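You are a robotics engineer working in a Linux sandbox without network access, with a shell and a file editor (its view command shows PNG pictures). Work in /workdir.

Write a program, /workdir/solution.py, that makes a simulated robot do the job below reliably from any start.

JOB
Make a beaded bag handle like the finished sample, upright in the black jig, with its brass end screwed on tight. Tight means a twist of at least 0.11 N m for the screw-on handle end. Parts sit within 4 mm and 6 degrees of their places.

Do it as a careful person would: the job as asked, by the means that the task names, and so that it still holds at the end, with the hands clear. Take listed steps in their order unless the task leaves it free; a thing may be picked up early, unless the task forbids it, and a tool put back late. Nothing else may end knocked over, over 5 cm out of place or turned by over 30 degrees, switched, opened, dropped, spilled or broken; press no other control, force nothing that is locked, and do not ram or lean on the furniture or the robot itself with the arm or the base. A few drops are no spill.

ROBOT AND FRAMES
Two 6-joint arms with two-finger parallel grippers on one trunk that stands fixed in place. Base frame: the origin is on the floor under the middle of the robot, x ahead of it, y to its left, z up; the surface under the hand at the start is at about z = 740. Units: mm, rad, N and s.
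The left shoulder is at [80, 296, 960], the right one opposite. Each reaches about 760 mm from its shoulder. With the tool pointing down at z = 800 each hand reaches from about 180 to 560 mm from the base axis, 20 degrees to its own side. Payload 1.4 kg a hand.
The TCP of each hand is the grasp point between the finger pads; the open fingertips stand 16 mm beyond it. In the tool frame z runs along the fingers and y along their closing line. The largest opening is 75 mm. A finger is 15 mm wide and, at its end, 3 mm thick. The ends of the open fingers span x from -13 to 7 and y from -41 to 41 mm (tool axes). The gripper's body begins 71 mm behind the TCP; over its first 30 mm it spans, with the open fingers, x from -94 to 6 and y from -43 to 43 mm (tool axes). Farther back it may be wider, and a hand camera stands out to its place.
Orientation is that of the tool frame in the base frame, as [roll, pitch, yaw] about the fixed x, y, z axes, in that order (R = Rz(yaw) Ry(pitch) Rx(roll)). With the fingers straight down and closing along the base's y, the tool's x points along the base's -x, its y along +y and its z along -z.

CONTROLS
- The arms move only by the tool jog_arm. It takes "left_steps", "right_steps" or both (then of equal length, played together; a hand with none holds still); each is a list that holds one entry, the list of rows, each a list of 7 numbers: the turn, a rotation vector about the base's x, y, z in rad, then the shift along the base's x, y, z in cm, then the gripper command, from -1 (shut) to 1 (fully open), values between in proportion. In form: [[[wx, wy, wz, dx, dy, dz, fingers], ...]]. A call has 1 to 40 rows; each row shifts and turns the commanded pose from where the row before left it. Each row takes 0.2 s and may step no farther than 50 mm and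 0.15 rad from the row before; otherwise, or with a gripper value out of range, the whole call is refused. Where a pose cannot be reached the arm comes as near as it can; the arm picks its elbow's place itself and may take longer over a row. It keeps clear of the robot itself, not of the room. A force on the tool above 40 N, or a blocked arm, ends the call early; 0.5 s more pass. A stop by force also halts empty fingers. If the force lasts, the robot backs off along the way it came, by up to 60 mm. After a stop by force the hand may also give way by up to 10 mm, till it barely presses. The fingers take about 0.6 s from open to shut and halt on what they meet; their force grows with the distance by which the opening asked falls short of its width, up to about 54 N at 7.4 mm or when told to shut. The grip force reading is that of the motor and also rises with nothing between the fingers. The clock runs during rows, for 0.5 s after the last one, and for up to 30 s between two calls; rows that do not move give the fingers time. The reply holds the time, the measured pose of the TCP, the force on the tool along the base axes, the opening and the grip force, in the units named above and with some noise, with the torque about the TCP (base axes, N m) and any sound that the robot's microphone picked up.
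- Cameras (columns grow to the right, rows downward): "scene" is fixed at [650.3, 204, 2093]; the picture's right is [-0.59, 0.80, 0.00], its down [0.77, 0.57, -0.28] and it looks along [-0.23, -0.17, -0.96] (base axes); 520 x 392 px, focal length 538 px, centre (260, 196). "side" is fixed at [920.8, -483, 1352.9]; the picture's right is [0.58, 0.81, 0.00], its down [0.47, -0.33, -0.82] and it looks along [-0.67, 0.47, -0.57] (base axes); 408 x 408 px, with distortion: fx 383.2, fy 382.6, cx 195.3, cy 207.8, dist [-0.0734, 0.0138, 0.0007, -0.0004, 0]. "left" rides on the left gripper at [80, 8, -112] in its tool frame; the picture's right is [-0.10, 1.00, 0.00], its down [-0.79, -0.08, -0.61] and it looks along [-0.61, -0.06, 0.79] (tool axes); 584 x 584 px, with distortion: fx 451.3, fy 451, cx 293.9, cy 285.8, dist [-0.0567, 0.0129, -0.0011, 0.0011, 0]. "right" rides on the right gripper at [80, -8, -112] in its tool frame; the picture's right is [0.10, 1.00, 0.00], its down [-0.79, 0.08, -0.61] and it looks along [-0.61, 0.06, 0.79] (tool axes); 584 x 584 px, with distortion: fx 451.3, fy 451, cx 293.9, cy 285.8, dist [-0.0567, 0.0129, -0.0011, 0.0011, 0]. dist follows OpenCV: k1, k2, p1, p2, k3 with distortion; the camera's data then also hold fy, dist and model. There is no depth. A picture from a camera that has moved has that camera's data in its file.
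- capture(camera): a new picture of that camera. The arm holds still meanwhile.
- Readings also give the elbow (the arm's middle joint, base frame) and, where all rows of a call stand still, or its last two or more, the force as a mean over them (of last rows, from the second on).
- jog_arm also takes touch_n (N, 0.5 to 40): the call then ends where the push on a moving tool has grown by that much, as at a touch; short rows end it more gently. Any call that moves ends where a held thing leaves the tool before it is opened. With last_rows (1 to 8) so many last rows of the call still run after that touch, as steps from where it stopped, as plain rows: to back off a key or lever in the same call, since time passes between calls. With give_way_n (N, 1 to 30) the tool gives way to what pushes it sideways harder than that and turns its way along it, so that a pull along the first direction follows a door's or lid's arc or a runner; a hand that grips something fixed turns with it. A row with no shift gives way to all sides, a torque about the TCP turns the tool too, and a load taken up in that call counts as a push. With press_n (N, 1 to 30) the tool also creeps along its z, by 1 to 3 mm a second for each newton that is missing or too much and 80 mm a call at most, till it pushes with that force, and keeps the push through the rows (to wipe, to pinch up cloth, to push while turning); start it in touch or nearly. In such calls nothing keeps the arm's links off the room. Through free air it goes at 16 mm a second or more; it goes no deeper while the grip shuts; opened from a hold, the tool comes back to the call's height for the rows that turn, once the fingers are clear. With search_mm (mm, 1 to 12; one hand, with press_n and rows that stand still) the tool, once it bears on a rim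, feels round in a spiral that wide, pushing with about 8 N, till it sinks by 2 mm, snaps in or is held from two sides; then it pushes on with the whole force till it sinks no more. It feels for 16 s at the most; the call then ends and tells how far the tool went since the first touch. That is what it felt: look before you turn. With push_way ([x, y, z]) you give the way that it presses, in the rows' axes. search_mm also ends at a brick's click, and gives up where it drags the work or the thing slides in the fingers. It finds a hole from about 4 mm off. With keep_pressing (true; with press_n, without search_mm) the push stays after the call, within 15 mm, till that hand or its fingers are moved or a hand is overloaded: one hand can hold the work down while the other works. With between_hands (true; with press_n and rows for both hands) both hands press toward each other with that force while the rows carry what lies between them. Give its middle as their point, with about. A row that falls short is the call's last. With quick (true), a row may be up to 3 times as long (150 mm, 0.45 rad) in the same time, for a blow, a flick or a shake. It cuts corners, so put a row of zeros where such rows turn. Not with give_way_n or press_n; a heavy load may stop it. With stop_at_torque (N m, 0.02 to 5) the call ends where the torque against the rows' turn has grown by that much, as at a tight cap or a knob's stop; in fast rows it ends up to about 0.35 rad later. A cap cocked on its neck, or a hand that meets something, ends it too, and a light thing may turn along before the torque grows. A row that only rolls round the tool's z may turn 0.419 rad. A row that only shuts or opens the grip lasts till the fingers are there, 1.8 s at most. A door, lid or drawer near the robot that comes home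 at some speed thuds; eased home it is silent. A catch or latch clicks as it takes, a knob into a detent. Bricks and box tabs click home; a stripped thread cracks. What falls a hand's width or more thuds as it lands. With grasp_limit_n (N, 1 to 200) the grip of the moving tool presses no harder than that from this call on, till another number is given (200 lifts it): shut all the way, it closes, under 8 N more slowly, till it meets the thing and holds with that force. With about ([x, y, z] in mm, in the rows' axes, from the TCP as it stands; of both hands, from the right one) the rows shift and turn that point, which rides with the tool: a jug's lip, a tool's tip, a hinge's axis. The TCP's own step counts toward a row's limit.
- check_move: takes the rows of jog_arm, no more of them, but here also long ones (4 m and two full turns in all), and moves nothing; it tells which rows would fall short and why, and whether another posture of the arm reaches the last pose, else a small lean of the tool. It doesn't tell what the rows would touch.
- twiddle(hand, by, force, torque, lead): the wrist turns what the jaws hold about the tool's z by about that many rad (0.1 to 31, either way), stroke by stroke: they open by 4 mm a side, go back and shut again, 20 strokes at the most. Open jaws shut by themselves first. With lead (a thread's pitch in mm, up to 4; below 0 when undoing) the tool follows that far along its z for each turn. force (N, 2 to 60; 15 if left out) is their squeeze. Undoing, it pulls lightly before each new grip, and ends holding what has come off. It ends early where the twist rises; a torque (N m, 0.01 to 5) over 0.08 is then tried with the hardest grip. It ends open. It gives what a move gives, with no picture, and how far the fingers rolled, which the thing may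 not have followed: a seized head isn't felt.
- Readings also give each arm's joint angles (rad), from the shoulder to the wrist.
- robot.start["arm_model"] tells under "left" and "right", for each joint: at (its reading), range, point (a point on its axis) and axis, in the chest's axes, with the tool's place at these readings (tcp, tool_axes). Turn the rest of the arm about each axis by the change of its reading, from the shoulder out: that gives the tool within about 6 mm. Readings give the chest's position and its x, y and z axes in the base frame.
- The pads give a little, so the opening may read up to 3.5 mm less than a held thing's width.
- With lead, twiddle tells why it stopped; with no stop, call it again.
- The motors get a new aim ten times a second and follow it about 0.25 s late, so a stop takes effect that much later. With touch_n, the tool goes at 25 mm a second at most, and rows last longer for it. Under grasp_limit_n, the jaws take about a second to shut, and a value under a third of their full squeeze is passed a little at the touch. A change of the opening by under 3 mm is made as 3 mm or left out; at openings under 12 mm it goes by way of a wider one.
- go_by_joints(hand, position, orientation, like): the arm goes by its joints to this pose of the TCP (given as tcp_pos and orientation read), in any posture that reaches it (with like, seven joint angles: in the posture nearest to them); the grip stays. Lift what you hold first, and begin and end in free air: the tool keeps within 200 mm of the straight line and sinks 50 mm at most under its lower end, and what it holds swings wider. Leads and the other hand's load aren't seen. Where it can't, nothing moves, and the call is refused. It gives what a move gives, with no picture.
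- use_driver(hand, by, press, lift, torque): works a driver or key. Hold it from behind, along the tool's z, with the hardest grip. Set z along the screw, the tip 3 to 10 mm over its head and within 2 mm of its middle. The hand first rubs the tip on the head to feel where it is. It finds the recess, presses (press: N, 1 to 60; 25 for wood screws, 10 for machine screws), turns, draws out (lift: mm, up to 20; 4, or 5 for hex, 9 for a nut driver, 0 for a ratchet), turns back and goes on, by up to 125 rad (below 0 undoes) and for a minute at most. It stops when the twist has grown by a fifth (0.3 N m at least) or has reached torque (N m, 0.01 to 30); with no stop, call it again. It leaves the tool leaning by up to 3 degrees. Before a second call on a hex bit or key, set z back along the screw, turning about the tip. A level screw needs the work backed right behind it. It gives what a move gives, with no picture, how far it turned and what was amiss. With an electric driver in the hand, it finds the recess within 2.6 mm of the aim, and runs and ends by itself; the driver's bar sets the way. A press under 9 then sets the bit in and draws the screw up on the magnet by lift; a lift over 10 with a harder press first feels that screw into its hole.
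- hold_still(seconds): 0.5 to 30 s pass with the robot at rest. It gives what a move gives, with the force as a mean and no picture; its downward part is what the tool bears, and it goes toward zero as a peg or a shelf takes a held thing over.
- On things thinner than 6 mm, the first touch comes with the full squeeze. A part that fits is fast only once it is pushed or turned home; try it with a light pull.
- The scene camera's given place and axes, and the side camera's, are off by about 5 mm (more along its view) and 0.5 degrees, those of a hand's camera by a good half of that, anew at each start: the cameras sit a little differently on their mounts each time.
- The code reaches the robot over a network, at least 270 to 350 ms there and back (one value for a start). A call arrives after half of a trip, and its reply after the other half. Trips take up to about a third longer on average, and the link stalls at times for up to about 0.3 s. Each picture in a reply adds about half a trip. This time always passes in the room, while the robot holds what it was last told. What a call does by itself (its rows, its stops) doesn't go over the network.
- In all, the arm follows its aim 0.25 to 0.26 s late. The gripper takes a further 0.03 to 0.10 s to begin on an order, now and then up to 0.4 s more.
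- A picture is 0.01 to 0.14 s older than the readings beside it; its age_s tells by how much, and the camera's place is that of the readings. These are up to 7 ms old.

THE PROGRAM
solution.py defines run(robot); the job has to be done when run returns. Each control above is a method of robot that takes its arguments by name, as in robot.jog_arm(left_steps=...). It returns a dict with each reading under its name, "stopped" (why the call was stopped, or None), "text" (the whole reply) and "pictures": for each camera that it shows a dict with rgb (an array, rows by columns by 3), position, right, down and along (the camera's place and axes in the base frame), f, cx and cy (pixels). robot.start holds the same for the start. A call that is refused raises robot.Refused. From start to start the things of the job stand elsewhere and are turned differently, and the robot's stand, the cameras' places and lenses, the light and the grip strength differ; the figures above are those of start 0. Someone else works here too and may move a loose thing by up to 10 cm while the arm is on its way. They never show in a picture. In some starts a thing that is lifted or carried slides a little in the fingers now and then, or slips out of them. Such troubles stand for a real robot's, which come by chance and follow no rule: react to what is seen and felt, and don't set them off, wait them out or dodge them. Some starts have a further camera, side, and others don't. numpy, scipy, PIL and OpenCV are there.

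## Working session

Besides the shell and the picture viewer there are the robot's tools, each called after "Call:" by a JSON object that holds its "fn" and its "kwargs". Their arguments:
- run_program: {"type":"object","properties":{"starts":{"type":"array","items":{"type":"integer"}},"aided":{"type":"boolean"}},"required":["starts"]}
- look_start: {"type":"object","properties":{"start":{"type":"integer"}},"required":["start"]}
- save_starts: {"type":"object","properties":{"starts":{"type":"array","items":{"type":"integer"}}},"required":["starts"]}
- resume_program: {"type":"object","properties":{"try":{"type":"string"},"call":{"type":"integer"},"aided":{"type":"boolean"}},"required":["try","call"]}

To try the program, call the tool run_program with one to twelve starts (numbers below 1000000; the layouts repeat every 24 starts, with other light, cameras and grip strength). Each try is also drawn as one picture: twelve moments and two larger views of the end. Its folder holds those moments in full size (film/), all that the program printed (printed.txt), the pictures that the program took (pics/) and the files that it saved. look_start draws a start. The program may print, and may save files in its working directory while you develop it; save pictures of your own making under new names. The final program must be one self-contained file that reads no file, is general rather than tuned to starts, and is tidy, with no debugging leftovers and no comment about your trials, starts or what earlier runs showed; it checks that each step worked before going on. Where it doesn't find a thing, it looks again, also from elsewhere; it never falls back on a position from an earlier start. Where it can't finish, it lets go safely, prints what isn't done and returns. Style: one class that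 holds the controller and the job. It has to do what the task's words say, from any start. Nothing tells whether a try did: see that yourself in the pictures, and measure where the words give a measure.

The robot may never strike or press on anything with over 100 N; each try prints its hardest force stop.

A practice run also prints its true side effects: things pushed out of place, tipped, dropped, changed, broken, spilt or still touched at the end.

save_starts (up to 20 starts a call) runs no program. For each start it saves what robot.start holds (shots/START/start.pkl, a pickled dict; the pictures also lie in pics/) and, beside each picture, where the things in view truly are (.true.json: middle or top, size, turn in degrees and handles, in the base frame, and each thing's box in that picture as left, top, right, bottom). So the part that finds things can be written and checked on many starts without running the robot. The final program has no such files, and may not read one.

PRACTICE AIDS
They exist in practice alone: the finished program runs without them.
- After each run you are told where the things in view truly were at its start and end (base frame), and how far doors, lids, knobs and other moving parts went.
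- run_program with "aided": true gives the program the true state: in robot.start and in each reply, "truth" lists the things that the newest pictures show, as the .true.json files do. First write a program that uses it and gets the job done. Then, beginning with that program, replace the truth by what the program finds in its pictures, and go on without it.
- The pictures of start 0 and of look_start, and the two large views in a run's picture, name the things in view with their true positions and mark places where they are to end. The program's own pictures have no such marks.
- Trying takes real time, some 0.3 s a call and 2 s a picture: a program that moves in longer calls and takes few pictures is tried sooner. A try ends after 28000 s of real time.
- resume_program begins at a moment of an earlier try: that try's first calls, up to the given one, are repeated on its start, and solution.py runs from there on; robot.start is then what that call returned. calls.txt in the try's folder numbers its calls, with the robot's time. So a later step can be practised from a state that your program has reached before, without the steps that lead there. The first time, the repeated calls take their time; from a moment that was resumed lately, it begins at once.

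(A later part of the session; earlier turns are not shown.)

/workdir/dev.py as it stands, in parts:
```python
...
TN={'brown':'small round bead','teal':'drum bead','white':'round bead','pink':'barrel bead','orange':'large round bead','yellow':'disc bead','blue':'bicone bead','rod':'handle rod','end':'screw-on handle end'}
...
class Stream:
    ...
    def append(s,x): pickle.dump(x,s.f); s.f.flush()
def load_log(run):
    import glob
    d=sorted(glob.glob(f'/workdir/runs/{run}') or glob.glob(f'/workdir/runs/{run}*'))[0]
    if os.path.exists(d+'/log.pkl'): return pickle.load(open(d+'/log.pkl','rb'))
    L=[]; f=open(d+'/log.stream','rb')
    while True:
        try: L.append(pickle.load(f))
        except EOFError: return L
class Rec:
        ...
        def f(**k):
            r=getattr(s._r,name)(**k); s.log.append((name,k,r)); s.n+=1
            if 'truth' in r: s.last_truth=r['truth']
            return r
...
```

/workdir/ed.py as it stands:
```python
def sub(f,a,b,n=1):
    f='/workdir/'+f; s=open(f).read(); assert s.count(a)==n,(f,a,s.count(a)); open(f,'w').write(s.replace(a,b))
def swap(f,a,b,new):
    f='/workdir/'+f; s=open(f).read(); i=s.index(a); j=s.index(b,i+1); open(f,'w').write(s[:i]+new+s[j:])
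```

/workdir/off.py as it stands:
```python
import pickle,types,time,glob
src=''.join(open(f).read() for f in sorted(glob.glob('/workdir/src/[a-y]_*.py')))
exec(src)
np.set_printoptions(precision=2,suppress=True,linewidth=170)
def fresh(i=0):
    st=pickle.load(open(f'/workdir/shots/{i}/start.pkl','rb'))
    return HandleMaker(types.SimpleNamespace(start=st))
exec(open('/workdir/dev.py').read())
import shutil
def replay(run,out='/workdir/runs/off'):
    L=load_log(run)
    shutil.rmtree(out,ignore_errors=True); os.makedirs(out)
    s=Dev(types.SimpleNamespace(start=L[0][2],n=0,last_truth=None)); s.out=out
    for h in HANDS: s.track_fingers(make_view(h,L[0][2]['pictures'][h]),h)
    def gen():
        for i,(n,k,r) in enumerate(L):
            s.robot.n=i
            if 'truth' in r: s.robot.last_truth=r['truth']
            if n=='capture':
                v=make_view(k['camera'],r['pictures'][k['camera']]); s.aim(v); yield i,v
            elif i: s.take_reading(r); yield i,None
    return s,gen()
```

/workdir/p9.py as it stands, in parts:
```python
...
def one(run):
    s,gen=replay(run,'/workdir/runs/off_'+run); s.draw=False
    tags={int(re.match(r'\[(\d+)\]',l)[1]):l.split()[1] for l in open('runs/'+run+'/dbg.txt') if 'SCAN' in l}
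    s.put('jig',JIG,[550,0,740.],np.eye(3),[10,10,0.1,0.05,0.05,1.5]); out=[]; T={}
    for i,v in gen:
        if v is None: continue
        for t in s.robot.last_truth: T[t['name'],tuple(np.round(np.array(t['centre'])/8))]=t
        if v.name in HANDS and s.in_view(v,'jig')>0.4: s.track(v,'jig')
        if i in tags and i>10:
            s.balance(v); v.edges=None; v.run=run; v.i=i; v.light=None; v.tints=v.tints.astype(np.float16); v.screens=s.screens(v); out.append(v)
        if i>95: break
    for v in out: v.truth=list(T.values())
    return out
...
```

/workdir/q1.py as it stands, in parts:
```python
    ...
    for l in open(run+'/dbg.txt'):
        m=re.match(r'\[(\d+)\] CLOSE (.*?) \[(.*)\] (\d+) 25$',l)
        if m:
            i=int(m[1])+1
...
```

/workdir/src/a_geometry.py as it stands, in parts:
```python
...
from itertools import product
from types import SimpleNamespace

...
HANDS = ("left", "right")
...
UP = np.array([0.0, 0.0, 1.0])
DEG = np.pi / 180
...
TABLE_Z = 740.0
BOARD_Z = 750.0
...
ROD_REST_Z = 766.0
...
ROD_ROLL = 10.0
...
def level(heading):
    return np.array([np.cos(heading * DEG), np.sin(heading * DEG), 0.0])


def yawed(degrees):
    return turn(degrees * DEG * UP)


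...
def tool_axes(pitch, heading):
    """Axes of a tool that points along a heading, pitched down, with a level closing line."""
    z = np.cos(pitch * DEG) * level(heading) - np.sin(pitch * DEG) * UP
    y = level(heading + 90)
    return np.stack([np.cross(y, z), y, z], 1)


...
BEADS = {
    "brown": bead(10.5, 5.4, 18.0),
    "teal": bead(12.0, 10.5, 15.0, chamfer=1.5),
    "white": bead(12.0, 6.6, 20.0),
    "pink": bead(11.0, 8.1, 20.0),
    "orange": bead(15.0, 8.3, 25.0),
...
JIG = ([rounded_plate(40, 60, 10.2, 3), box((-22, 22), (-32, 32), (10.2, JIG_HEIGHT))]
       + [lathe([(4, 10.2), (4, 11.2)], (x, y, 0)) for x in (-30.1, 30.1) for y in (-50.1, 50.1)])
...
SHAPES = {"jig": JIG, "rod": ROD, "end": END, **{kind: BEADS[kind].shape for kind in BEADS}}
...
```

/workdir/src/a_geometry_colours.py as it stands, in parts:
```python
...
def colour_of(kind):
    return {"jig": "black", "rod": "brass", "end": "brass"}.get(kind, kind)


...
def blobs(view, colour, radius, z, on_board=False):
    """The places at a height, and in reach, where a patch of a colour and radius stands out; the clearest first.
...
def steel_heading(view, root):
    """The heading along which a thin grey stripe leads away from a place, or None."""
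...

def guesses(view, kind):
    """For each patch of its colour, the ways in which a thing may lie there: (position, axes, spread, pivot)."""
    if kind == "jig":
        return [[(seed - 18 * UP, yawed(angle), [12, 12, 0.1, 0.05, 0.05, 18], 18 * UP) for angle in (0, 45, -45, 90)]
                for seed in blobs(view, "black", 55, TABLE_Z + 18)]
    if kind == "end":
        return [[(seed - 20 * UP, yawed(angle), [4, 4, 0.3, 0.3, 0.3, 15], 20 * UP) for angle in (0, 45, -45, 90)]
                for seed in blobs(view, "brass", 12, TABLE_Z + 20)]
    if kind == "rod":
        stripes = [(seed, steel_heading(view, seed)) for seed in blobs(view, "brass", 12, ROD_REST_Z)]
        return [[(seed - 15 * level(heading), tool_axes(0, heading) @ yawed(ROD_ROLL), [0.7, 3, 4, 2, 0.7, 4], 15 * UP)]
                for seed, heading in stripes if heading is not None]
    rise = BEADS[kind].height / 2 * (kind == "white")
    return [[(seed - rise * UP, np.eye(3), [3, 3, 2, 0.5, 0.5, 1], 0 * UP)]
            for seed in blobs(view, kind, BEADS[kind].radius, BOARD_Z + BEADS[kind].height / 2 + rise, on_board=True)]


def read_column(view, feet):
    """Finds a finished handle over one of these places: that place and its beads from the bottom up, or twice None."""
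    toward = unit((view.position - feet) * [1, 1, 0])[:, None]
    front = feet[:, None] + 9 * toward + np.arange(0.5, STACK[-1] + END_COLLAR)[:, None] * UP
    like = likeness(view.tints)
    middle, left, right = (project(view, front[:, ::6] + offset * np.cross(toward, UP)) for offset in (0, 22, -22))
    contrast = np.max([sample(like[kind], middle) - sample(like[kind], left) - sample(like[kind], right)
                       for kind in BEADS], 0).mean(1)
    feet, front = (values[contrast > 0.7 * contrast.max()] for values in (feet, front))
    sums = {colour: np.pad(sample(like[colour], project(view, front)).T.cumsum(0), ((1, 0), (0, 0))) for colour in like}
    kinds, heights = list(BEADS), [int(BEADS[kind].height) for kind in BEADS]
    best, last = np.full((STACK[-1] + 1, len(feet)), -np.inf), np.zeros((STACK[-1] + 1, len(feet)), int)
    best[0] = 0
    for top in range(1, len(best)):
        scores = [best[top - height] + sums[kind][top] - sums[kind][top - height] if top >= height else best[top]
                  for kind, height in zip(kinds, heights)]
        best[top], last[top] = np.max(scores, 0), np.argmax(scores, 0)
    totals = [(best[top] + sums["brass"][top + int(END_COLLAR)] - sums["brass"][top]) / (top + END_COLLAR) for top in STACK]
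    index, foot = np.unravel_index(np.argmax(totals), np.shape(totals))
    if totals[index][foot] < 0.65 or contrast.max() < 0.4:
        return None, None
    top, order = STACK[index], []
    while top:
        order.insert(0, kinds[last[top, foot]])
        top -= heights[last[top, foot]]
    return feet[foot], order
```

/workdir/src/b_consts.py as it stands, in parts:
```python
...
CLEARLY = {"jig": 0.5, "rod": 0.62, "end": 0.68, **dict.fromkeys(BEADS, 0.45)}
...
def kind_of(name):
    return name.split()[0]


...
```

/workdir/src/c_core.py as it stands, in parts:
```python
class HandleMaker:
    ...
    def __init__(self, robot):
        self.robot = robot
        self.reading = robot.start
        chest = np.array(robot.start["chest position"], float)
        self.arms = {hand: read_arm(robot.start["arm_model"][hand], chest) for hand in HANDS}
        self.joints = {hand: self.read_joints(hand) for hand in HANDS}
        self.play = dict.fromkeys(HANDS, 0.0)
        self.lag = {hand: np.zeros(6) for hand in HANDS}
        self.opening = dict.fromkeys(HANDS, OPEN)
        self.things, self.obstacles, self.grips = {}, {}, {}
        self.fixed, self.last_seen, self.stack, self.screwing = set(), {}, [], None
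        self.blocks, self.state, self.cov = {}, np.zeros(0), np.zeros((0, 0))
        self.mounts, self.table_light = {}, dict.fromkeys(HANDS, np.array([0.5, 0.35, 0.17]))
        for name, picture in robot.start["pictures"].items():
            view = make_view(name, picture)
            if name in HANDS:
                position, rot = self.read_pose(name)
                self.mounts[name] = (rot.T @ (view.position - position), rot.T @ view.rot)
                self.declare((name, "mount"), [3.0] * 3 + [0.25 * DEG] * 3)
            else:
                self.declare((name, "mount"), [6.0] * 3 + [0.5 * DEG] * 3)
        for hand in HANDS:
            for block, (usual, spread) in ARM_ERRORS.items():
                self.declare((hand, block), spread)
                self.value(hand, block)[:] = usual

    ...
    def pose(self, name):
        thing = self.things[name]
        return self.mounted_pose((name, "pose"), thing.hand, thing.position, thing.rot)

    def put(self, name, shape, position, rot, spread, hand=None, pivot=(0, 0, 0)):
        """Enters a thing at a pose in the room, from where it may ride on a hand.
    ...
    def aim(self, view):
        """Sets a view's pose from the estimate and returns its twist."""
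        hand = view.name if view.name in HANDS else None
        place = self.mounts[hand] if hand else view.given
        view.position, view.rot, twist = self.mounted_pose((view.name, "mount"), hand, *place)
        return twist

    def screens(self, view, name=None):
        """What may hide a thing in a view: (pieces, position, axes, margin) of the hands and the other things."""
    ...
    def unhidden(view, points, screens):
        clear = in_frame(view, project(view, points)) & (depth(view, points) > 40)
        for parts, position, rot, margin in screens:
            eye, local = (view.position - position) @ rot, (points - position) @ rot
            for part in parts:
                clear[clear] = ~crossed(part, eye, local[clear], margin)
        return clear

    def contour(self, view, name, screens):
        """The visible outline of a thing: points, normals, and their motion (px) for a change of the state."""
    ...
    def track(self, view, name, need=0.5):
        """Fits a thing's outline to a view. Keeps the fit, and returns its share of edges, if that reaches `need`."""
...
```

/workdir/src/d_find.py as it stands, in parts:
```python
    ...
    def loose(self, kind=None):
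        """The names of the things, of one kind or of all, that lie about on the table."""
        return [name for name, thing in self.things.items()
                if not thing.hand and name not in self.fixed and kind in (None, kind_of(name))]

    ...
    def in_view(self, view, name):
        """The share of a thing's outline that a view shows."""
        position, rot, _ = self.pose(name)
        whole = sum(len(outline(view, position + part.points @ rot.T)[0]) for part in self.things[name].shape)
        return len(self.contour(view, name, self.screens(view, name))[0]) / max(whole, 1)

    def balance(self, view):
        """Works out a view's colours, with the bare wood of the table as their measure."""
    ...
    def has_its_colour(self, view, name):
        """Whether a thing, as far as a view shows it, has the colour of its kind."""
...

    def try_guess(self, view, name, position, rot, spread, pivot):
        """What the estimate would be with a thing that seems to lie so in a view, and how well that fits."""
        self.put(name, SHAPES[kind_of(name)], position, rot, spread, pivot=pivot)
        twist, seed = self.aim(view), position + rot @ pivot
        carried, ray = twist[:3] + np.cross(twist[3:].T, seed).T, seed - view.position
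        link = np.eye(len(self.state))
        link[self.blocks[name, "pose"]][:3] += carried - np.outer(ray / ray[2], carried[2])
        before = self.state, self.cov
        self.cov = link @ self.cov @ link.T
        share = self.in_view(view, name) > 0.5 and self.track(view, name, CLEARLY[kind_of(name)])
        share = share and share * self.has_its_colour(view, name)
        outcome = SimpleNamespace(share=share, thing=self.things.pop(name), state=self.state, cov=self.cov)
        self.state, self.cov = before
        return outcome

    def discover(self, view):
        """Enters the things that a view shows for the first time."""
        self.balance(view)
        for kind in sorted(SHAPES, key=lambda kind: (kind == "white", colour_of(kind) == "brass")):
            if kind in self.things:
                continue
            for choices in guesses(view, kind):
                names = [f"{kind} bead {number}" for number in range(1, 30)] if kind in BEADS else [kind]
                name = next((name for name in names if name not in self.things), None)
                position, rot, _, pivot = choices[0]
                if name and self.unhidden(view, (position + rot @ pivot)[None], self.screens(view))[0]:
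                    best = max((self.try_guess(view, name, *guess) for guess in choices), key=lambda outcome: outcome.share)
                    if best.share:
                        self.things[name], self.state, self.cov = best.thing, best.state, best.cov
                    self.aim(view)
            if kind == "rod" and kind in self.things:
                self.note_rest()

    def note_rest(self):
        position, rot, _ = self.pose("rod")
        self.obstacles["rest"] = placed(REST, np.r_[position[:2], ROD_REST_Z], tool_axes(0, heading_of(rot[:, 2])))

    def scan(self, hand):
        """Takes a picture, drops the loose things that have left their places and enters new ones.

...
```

View /workdir/v/a.png

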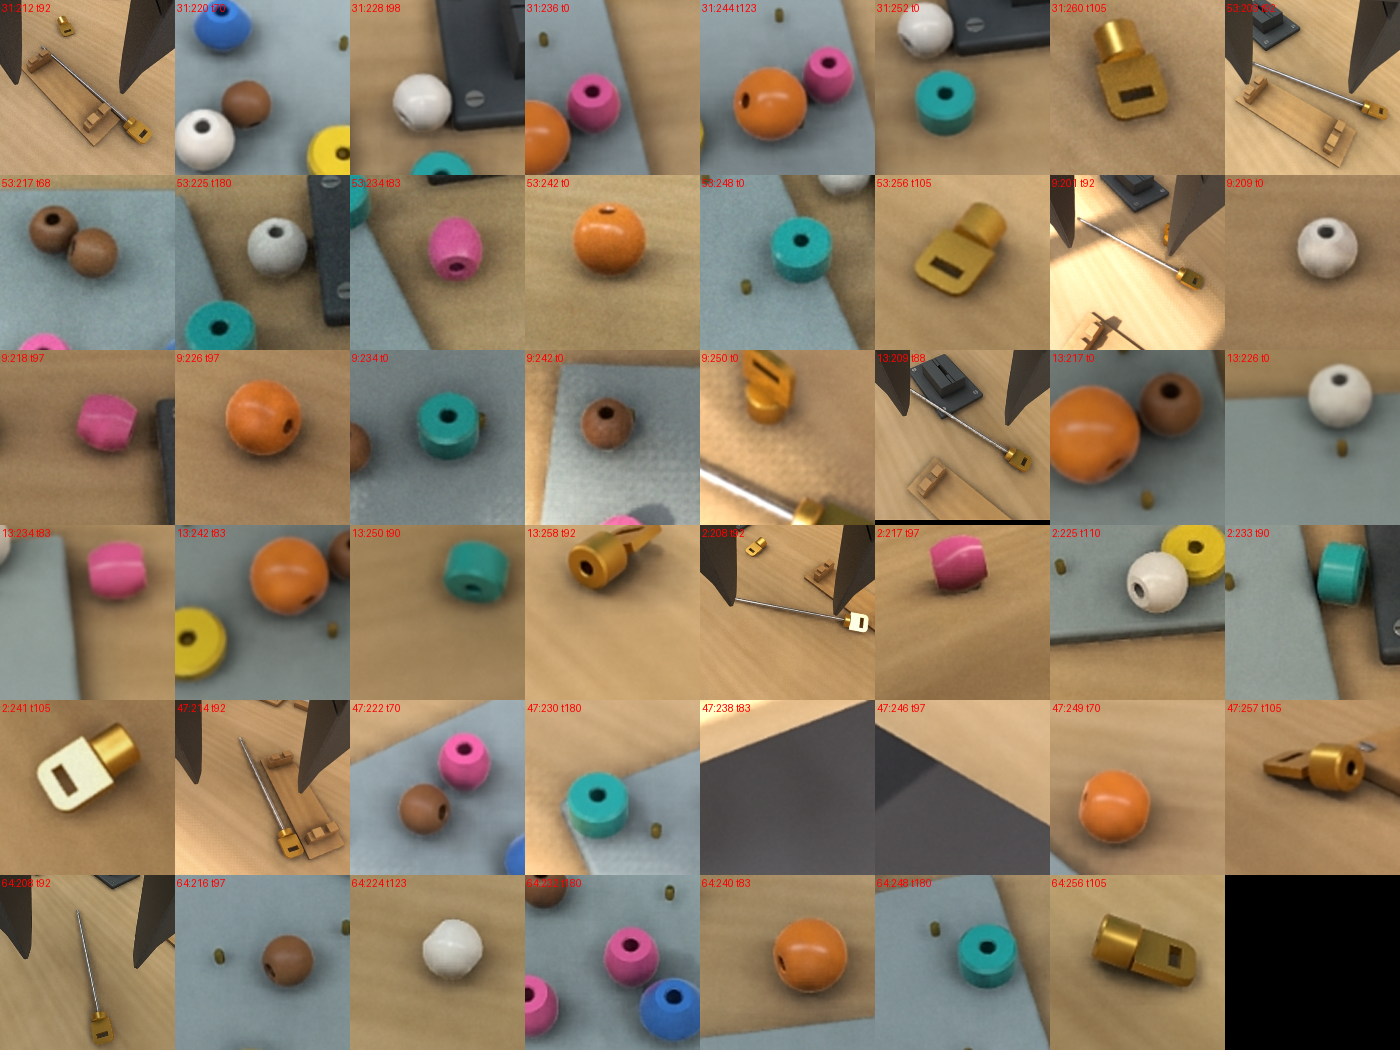

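```bash
cd /workdir && python3 - <<'EOF'
from ed import *
swap('src/a_geometry_colours.py','def guesses(','def read_column(','''def ways_to_lie(kind, middle):
    """The poses that a bead or the brass end may have where it has fallen, as guesses about its middle."""
    if kind == "end":
        pivot, rots = 19 * UP, [yawed(angle) for angle in (0, 45, -45, 90)]
        rots += [tool_axes(15, heading) for heading in range(0, 360, 30)]
    else:
        pivot, rots = 0 * UP, [np.eye(3)] + [tool_axes(0, heading) for heading in range(0, 180, 30)]
        rots += [tool_axes(28, heading) for heading in range(0, 360, 30) if kind != "teal"]
    return [(middle - rot @ pivot, rot, [4, 4, 4, 10, 10, 15], pivot) for rot in rots]


def guesses(view, kind, fallen):
    """For each patch of its colour, the ways in which a thing may lie there: (position, axes, spread, pivot)."""
    if kind == "jig":
        return [[(seed - 18 * UP, yawed(angle), [12, 12, 0.1, 0.05, 0.05, 18], 18 * UP) for angle in (0, 45, -45, 90)]
                for seed in blobs(view, "black", 55, TABLE_Z + 18)]
    if kind == "rod":
        z, spread = (ROD_REST_Z - 12, [8, 6, 6, 2, 2, 15]) if fallen else (ROD_REST_Z, [0.7, 3, 4, 2, 0.7, 4])
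        stripes = [(seed, steel_heading(view, seed)) for seed in blobs(view, "brass", 12, z)]
        return [[(seed - 15 * level(heading), tool_axes(0, heading) @ yawed(ROD_ROLL), spread, 15 * UP)]
                for seed, heading in stripes if heading is not None]
    if fallen:
        radius, z = (14, TABLE_Z + 10) if kind == "end" else (BEADS[kind].radius, TABLE_Z + 16)
        return [ways_to_lie(kind, seed) for seed in blobs(view, colour_of(kind), radius, z)]
    if kind == "end":
        return [[(seed - 20 * UP, yawed(angle), [4, 4, 0.3, 0.3, 0.3, 15], 20 * UP) for angle in (0, 45, -45, 90)]
                for seed in blobs(view, "brass", 12, TABLE_Z + 20)]
    rise = BEADS[kind].height / 2 * (kind == "white")
    return [[(seed - rise * UP, np.eye(3), [3, 3, 2, 0.5, 0.5, 1], 0 * UP)]
            for seed in blobs(view, kind, BEADS[kind].radius, BOARD_Z + BEADS[kind].height / 2 + rise, on_board=True)]


''')
sub('src/c_core.py','''        self.fixed, self.last_seen, self.stack, self.screwing = set(), {}, [], None
''','''        self.fixed, self.fallen, self.last_seen = set(), set(), {}
        self.stack, self.screwing = [], None
''')
swap('src/d_find.py','    def try_guess(','    def note_rest(','''    def try_guess(self, view, name, position, rot, spread, pivot):
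        """What the estimate would be with a thing that seems to lie so in a view, and how many edges speak for that."""
        self.put(name, SHAPES[kind_of(name)], position, rot, spread, pivot=pivot)
        twist, seed = self.aim(view), position + rot @ pivot
        carried, ray = twist[:3] + np.cross(twist[3:].T, seed).T, seed - view.position
        link = np.eye(len(self.state))
        link[self.blocks[name, "pose"]][:3] += carried - np.outer(ray / ray[2], carried[2])
        before, score = (self.state, self.cov), 0.0
        self.cov = link @ self.cov @ link.T
        share = self.in_view(view, name) > 0.5 and self.track(view, name, CLEARLY[kind_of(name)])
        if share and self.has_its_colour(view, name):
            score = (share - 0.4) * len(self.contour(view, name, self.screens(view, name))[0])
        outcome = SimpleNamespace(score=score, thing=self.things.pop(name), state=self.state, cov=self.cov)
        self.state, self.cov = before
        self.aim(view)
        return outcome

    def adopt(self, name, outcome):
        self.things[name], self.state, self.cov = outcome.thing, outcome.state, outcome.cov

    def discover(self, view):
        """Enters the things that a view shows for the first time."""
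        self.balance(view)
        for kind in sorted(SHAPES, key=lambda kind: (kind == "white", colour_of(kind) == "brass")):
            if kind in self.things:
                continue
            for choices in guesses(view, kind, False) if kind not in self.fallen else guesses(view, kind, True):
                names = [f"{kind} bead {number}" for number in range(1, 30)] if kind in BEADS else [kind]
                name = next((name for name in names if name not in self.things), None)
                position, rot, _, pivot = choices[0]
                if name and self.unhidden(view, (position + rot @ pivot)[None], self.screens(view))[0]:
                    best = max((self.try_guess(view, name, *guess) for guess in choices), key=attrgetter("score"))
                    if best.score:
                        self.adopt(name, best)
                        self.aim(view)
            if kind == "rod" and kind in self.things:
                self.note_rest()

''')
sub('src/a_geometry.py','from types import','from operator import attrgetter\nfrom types import')
EOF
cat > q2.py <<'EOF'
# discover fallen parts on the patch views; compare with truth
exec(open('off.py').read())
import re,sys
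for run in sys.argv[1:]:
    txt=open(glob.glob(f'runs/{run}/dbg.txt')[0]).read()
    marks=[int(x) for x in re.findall(r'\[(\d+)\] PATCH',txt)]; closes=re.findall(r'\[(\d+)\] CLOSE (.*?) \[(.*)\] (\d+) 25\n',txt)
    s,gen=replay(run,'/workdir/runs/off_'+run); s.put('jig',JIG,[550,0,740.],np.eye(3),[10,10,0.1,0.05,0.05,1.5]); s.fixed.add('jig'); s.draw=False
    s.fallen={'rod','end','brown','teal','white','pink','orange'}; t0=time.time(); found=[]
    for i,v in gen:
        if v is None or v.name not in HANDS: continue
        if i<22: s.track(v,'jig'); continue
        if marks[0]<i<=int(closes[0][0]):
            for n in s.loose(): del s.things[n]
            s.discover(v)
            for n in s.loose():
                p,R,_=s.pose(n); k=kind_of(n); c=p+R[:,2]*{'rod':107,'end':19.5}.get(k,0)+np.array([550,0,740])-s.pose('jig')[0]
                found.append((i,k,c,np.arccos(abs(R[2,2]))/DEG))
        if i==marks[0]-1 or i>int(closes[0][0]): break
    TT=load_log(run)[marks[0]][2]['truth']; out=[]; used=set()
    for _,nm,c,tilt in closes:
        c=np.array(eval(c)); hits=[(j,f) for j,f in enumerate(found) if TN[f[1]]==nm and np.linalg.norm(f[2]-c)<22]
        out.append('%s t%s:'%(nm[:7],min(int(tilt),180-int(tilt)))+','.join('%.0f/%.0f'%(np.linalg.norm(f[2]-c),f[3]) for j,f in hits))
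    false=[(f[0],f[1],f[2].round()) for f in found if not any(t['name']==TN[f[1]] and np.linalg.norm(f[2]-t['centre'])<22 for t in TT)]
    print(run,'%.0fs'%(time.time()-t0),' | '.join(out),'\n   FALSE',*['%d:%s%s'%(a,b,c.astype(int)) for a,b,c in false],flush=True)
EOF
export OMP_NUM_THREADS=1 OPENBLAS_NUM_THREADS=1; (python3 q2.py 033_start9 033_start31 033_start53 > v/q2a.txt 2>&1 &) ; timeout 570 python3 q2.py 034_start2 034_start13 034_start47 034_start64 > v/q2b.txt 2>&1; cat v/q2a.txt v/q2b.txt
```

```text
033_start9 557s handle  t88:8/89,5/89,3/88 | round b t0:9/87,6/2,6/2,9/2,5/1,4/74 | barrel  t83:10/51,11/64,12/82,6/82,5/82 | large r t83:6/90,3/49,3/77,3/69 | drum be t0:2/9,1/2,2/69,2/1,2/1 | small r t0:4/71,3/65 | screw-o t0:1/2 
   FALSE 171:brown[ 382 -311  756] 171:brown[ 360 -192  754] 173:brown[ 380 -307  755] 173:brown[ 358 -189  754] 173:orange[ 519 -134  753] 175:brown[ 359 -168  749] 175:white[478 172 756] 177:white[478 179 754] 179:white[502 434 754] 179:white[464 410 751] 181:brown[ 363 -182  761] 181:brown[ 404 -301  757] 181:orange[ 518 -136  752] 183:brown[ 392 -304  756] 183:brown[ 358 -183  756] 183:orange[ 518 -135  755] 185:brown[ 374 -182  763] 185:orange[ 509 -136  756] 185:white[480 171 754] 187:orange[ 505 -127  757] 187:white[480 176 754] 189:white[375 316 758] 189:white[611 257 754] 191:brown[759 -95 757] 193:brown[ 499 -205  757] 193:brown[ 762 -183  756] 193:brown[760 -88 760] 193:brown[ 763 -119  761] 193:orange[ 516 -138  758] 195:brown[ 753 -167  761] 195:brown[760 -87 761] 195:brown[ 763 -106  758] 197:white[490 182 754] 199:white[515 430 756]
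034_start2 411s handle  t88: | barrel  t83: | large r t0: | round b t70:7/71,1/83,5/72,6/71 | drum be t90:9/77,5/83,3/89,7/79,4/89,6/85,1/89 | screw-o t75:1/71,2/74 
   FALSE 178:brown[ 479 -373  757] 178:brown[ 473 -131  760] 178:brown[ 513 -256  759] 180:brown[ 481 -369  756] 180:brown[ 477 -128  763] 182:brown[ 475 -110  760] 184:white[436 287 754] 184:white[463 298 749] 184:white[463  89 754] 186:white[432 288 755] 186:white[441 267 755] 188:brown[ 512 -253  756] 188:brown[ 499 -258  755] 188:brown[ 497 -378  753] 188:brown[ 482 -374  756] 188:white[ 482 -129  754] 190:brown[ 496 -379  756] 190:brown[ 494 -253  752] 190:white[ 483 -124  755] 190:white[ 462 -330  751] 192:brown[ 494 -110  764] 194:white[438 286 755] 194:white[586 290 748] 194:white[ 482 -108  754] 196:white[436 290 757] 196:white[583 290 753] 198:brown[ 508 -254  760] 198:brown[ 505 -377  757] 200:brown[ 524 -260  757] 200:white[ 488 -126  755] 202:brown[760 -68 756] 202:brown[ 765 -157  762] 202:white[532  94 755] 202:white[ 486 -110  753] 206:pink[772  92 759] 206:white[503 299 757]
```

```bash
cd /workdir && ls && wc -l src/* && ps aux | grep python | head
```

```text
__pycache__
beadfit.py
build.sh
c1.py
c2.pkl
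c2.py
c3.py
cal1.py
cal2.py
dev.py
dg.sh
e1.py
e2.py
e3.py
e4.py
ed.py
exbase.py
fing.py
gam.py
geo0.py
jig.py
jigcams.pkl
kin.py
lag.py
lag2.py
lag3.py
last.sh
lint.py
m1.pkl
m1.py
m2.py
mont.py
off.py
p1.pkl
p1.py
p10.py
p2.py
p3.py
p4.py
p5.py
p6.py
p7.py
p8.py
p9.py
pics
prof.py
q1.py
q2.py
release.sh
runs
sample_views.pkl
scan_views.pkl
sh2.py
shots
show.py
solution.py
src
src_bak_ctx4
src_bak_ctx5
src_v1
start0
stubs.py
t.py
t1.py
t2.py
t3.py
t4.py
t5.py
t6.py
t7.py
tell.py
tr.py
v
vis.py
x1.py
x10.py
x11.py
x12.py
x13.py
x14.py
x15.py
x16.py
x2.py
x3.py
x4.py
x5.py
x6.py
x7.py
x8.py
x9.py
  368 src/a_geometry.py
  126 src/a_geometry_colours.py
   71 src/b_consts.py
  386 src/c_core.py
  176 src/d_find.py
  397 src/e_job.py
    4 src/z_run.py
 1528 total
agent    13698  0.0  0.0   4320  2640 ?        S    10:08   0:00 grep python
```

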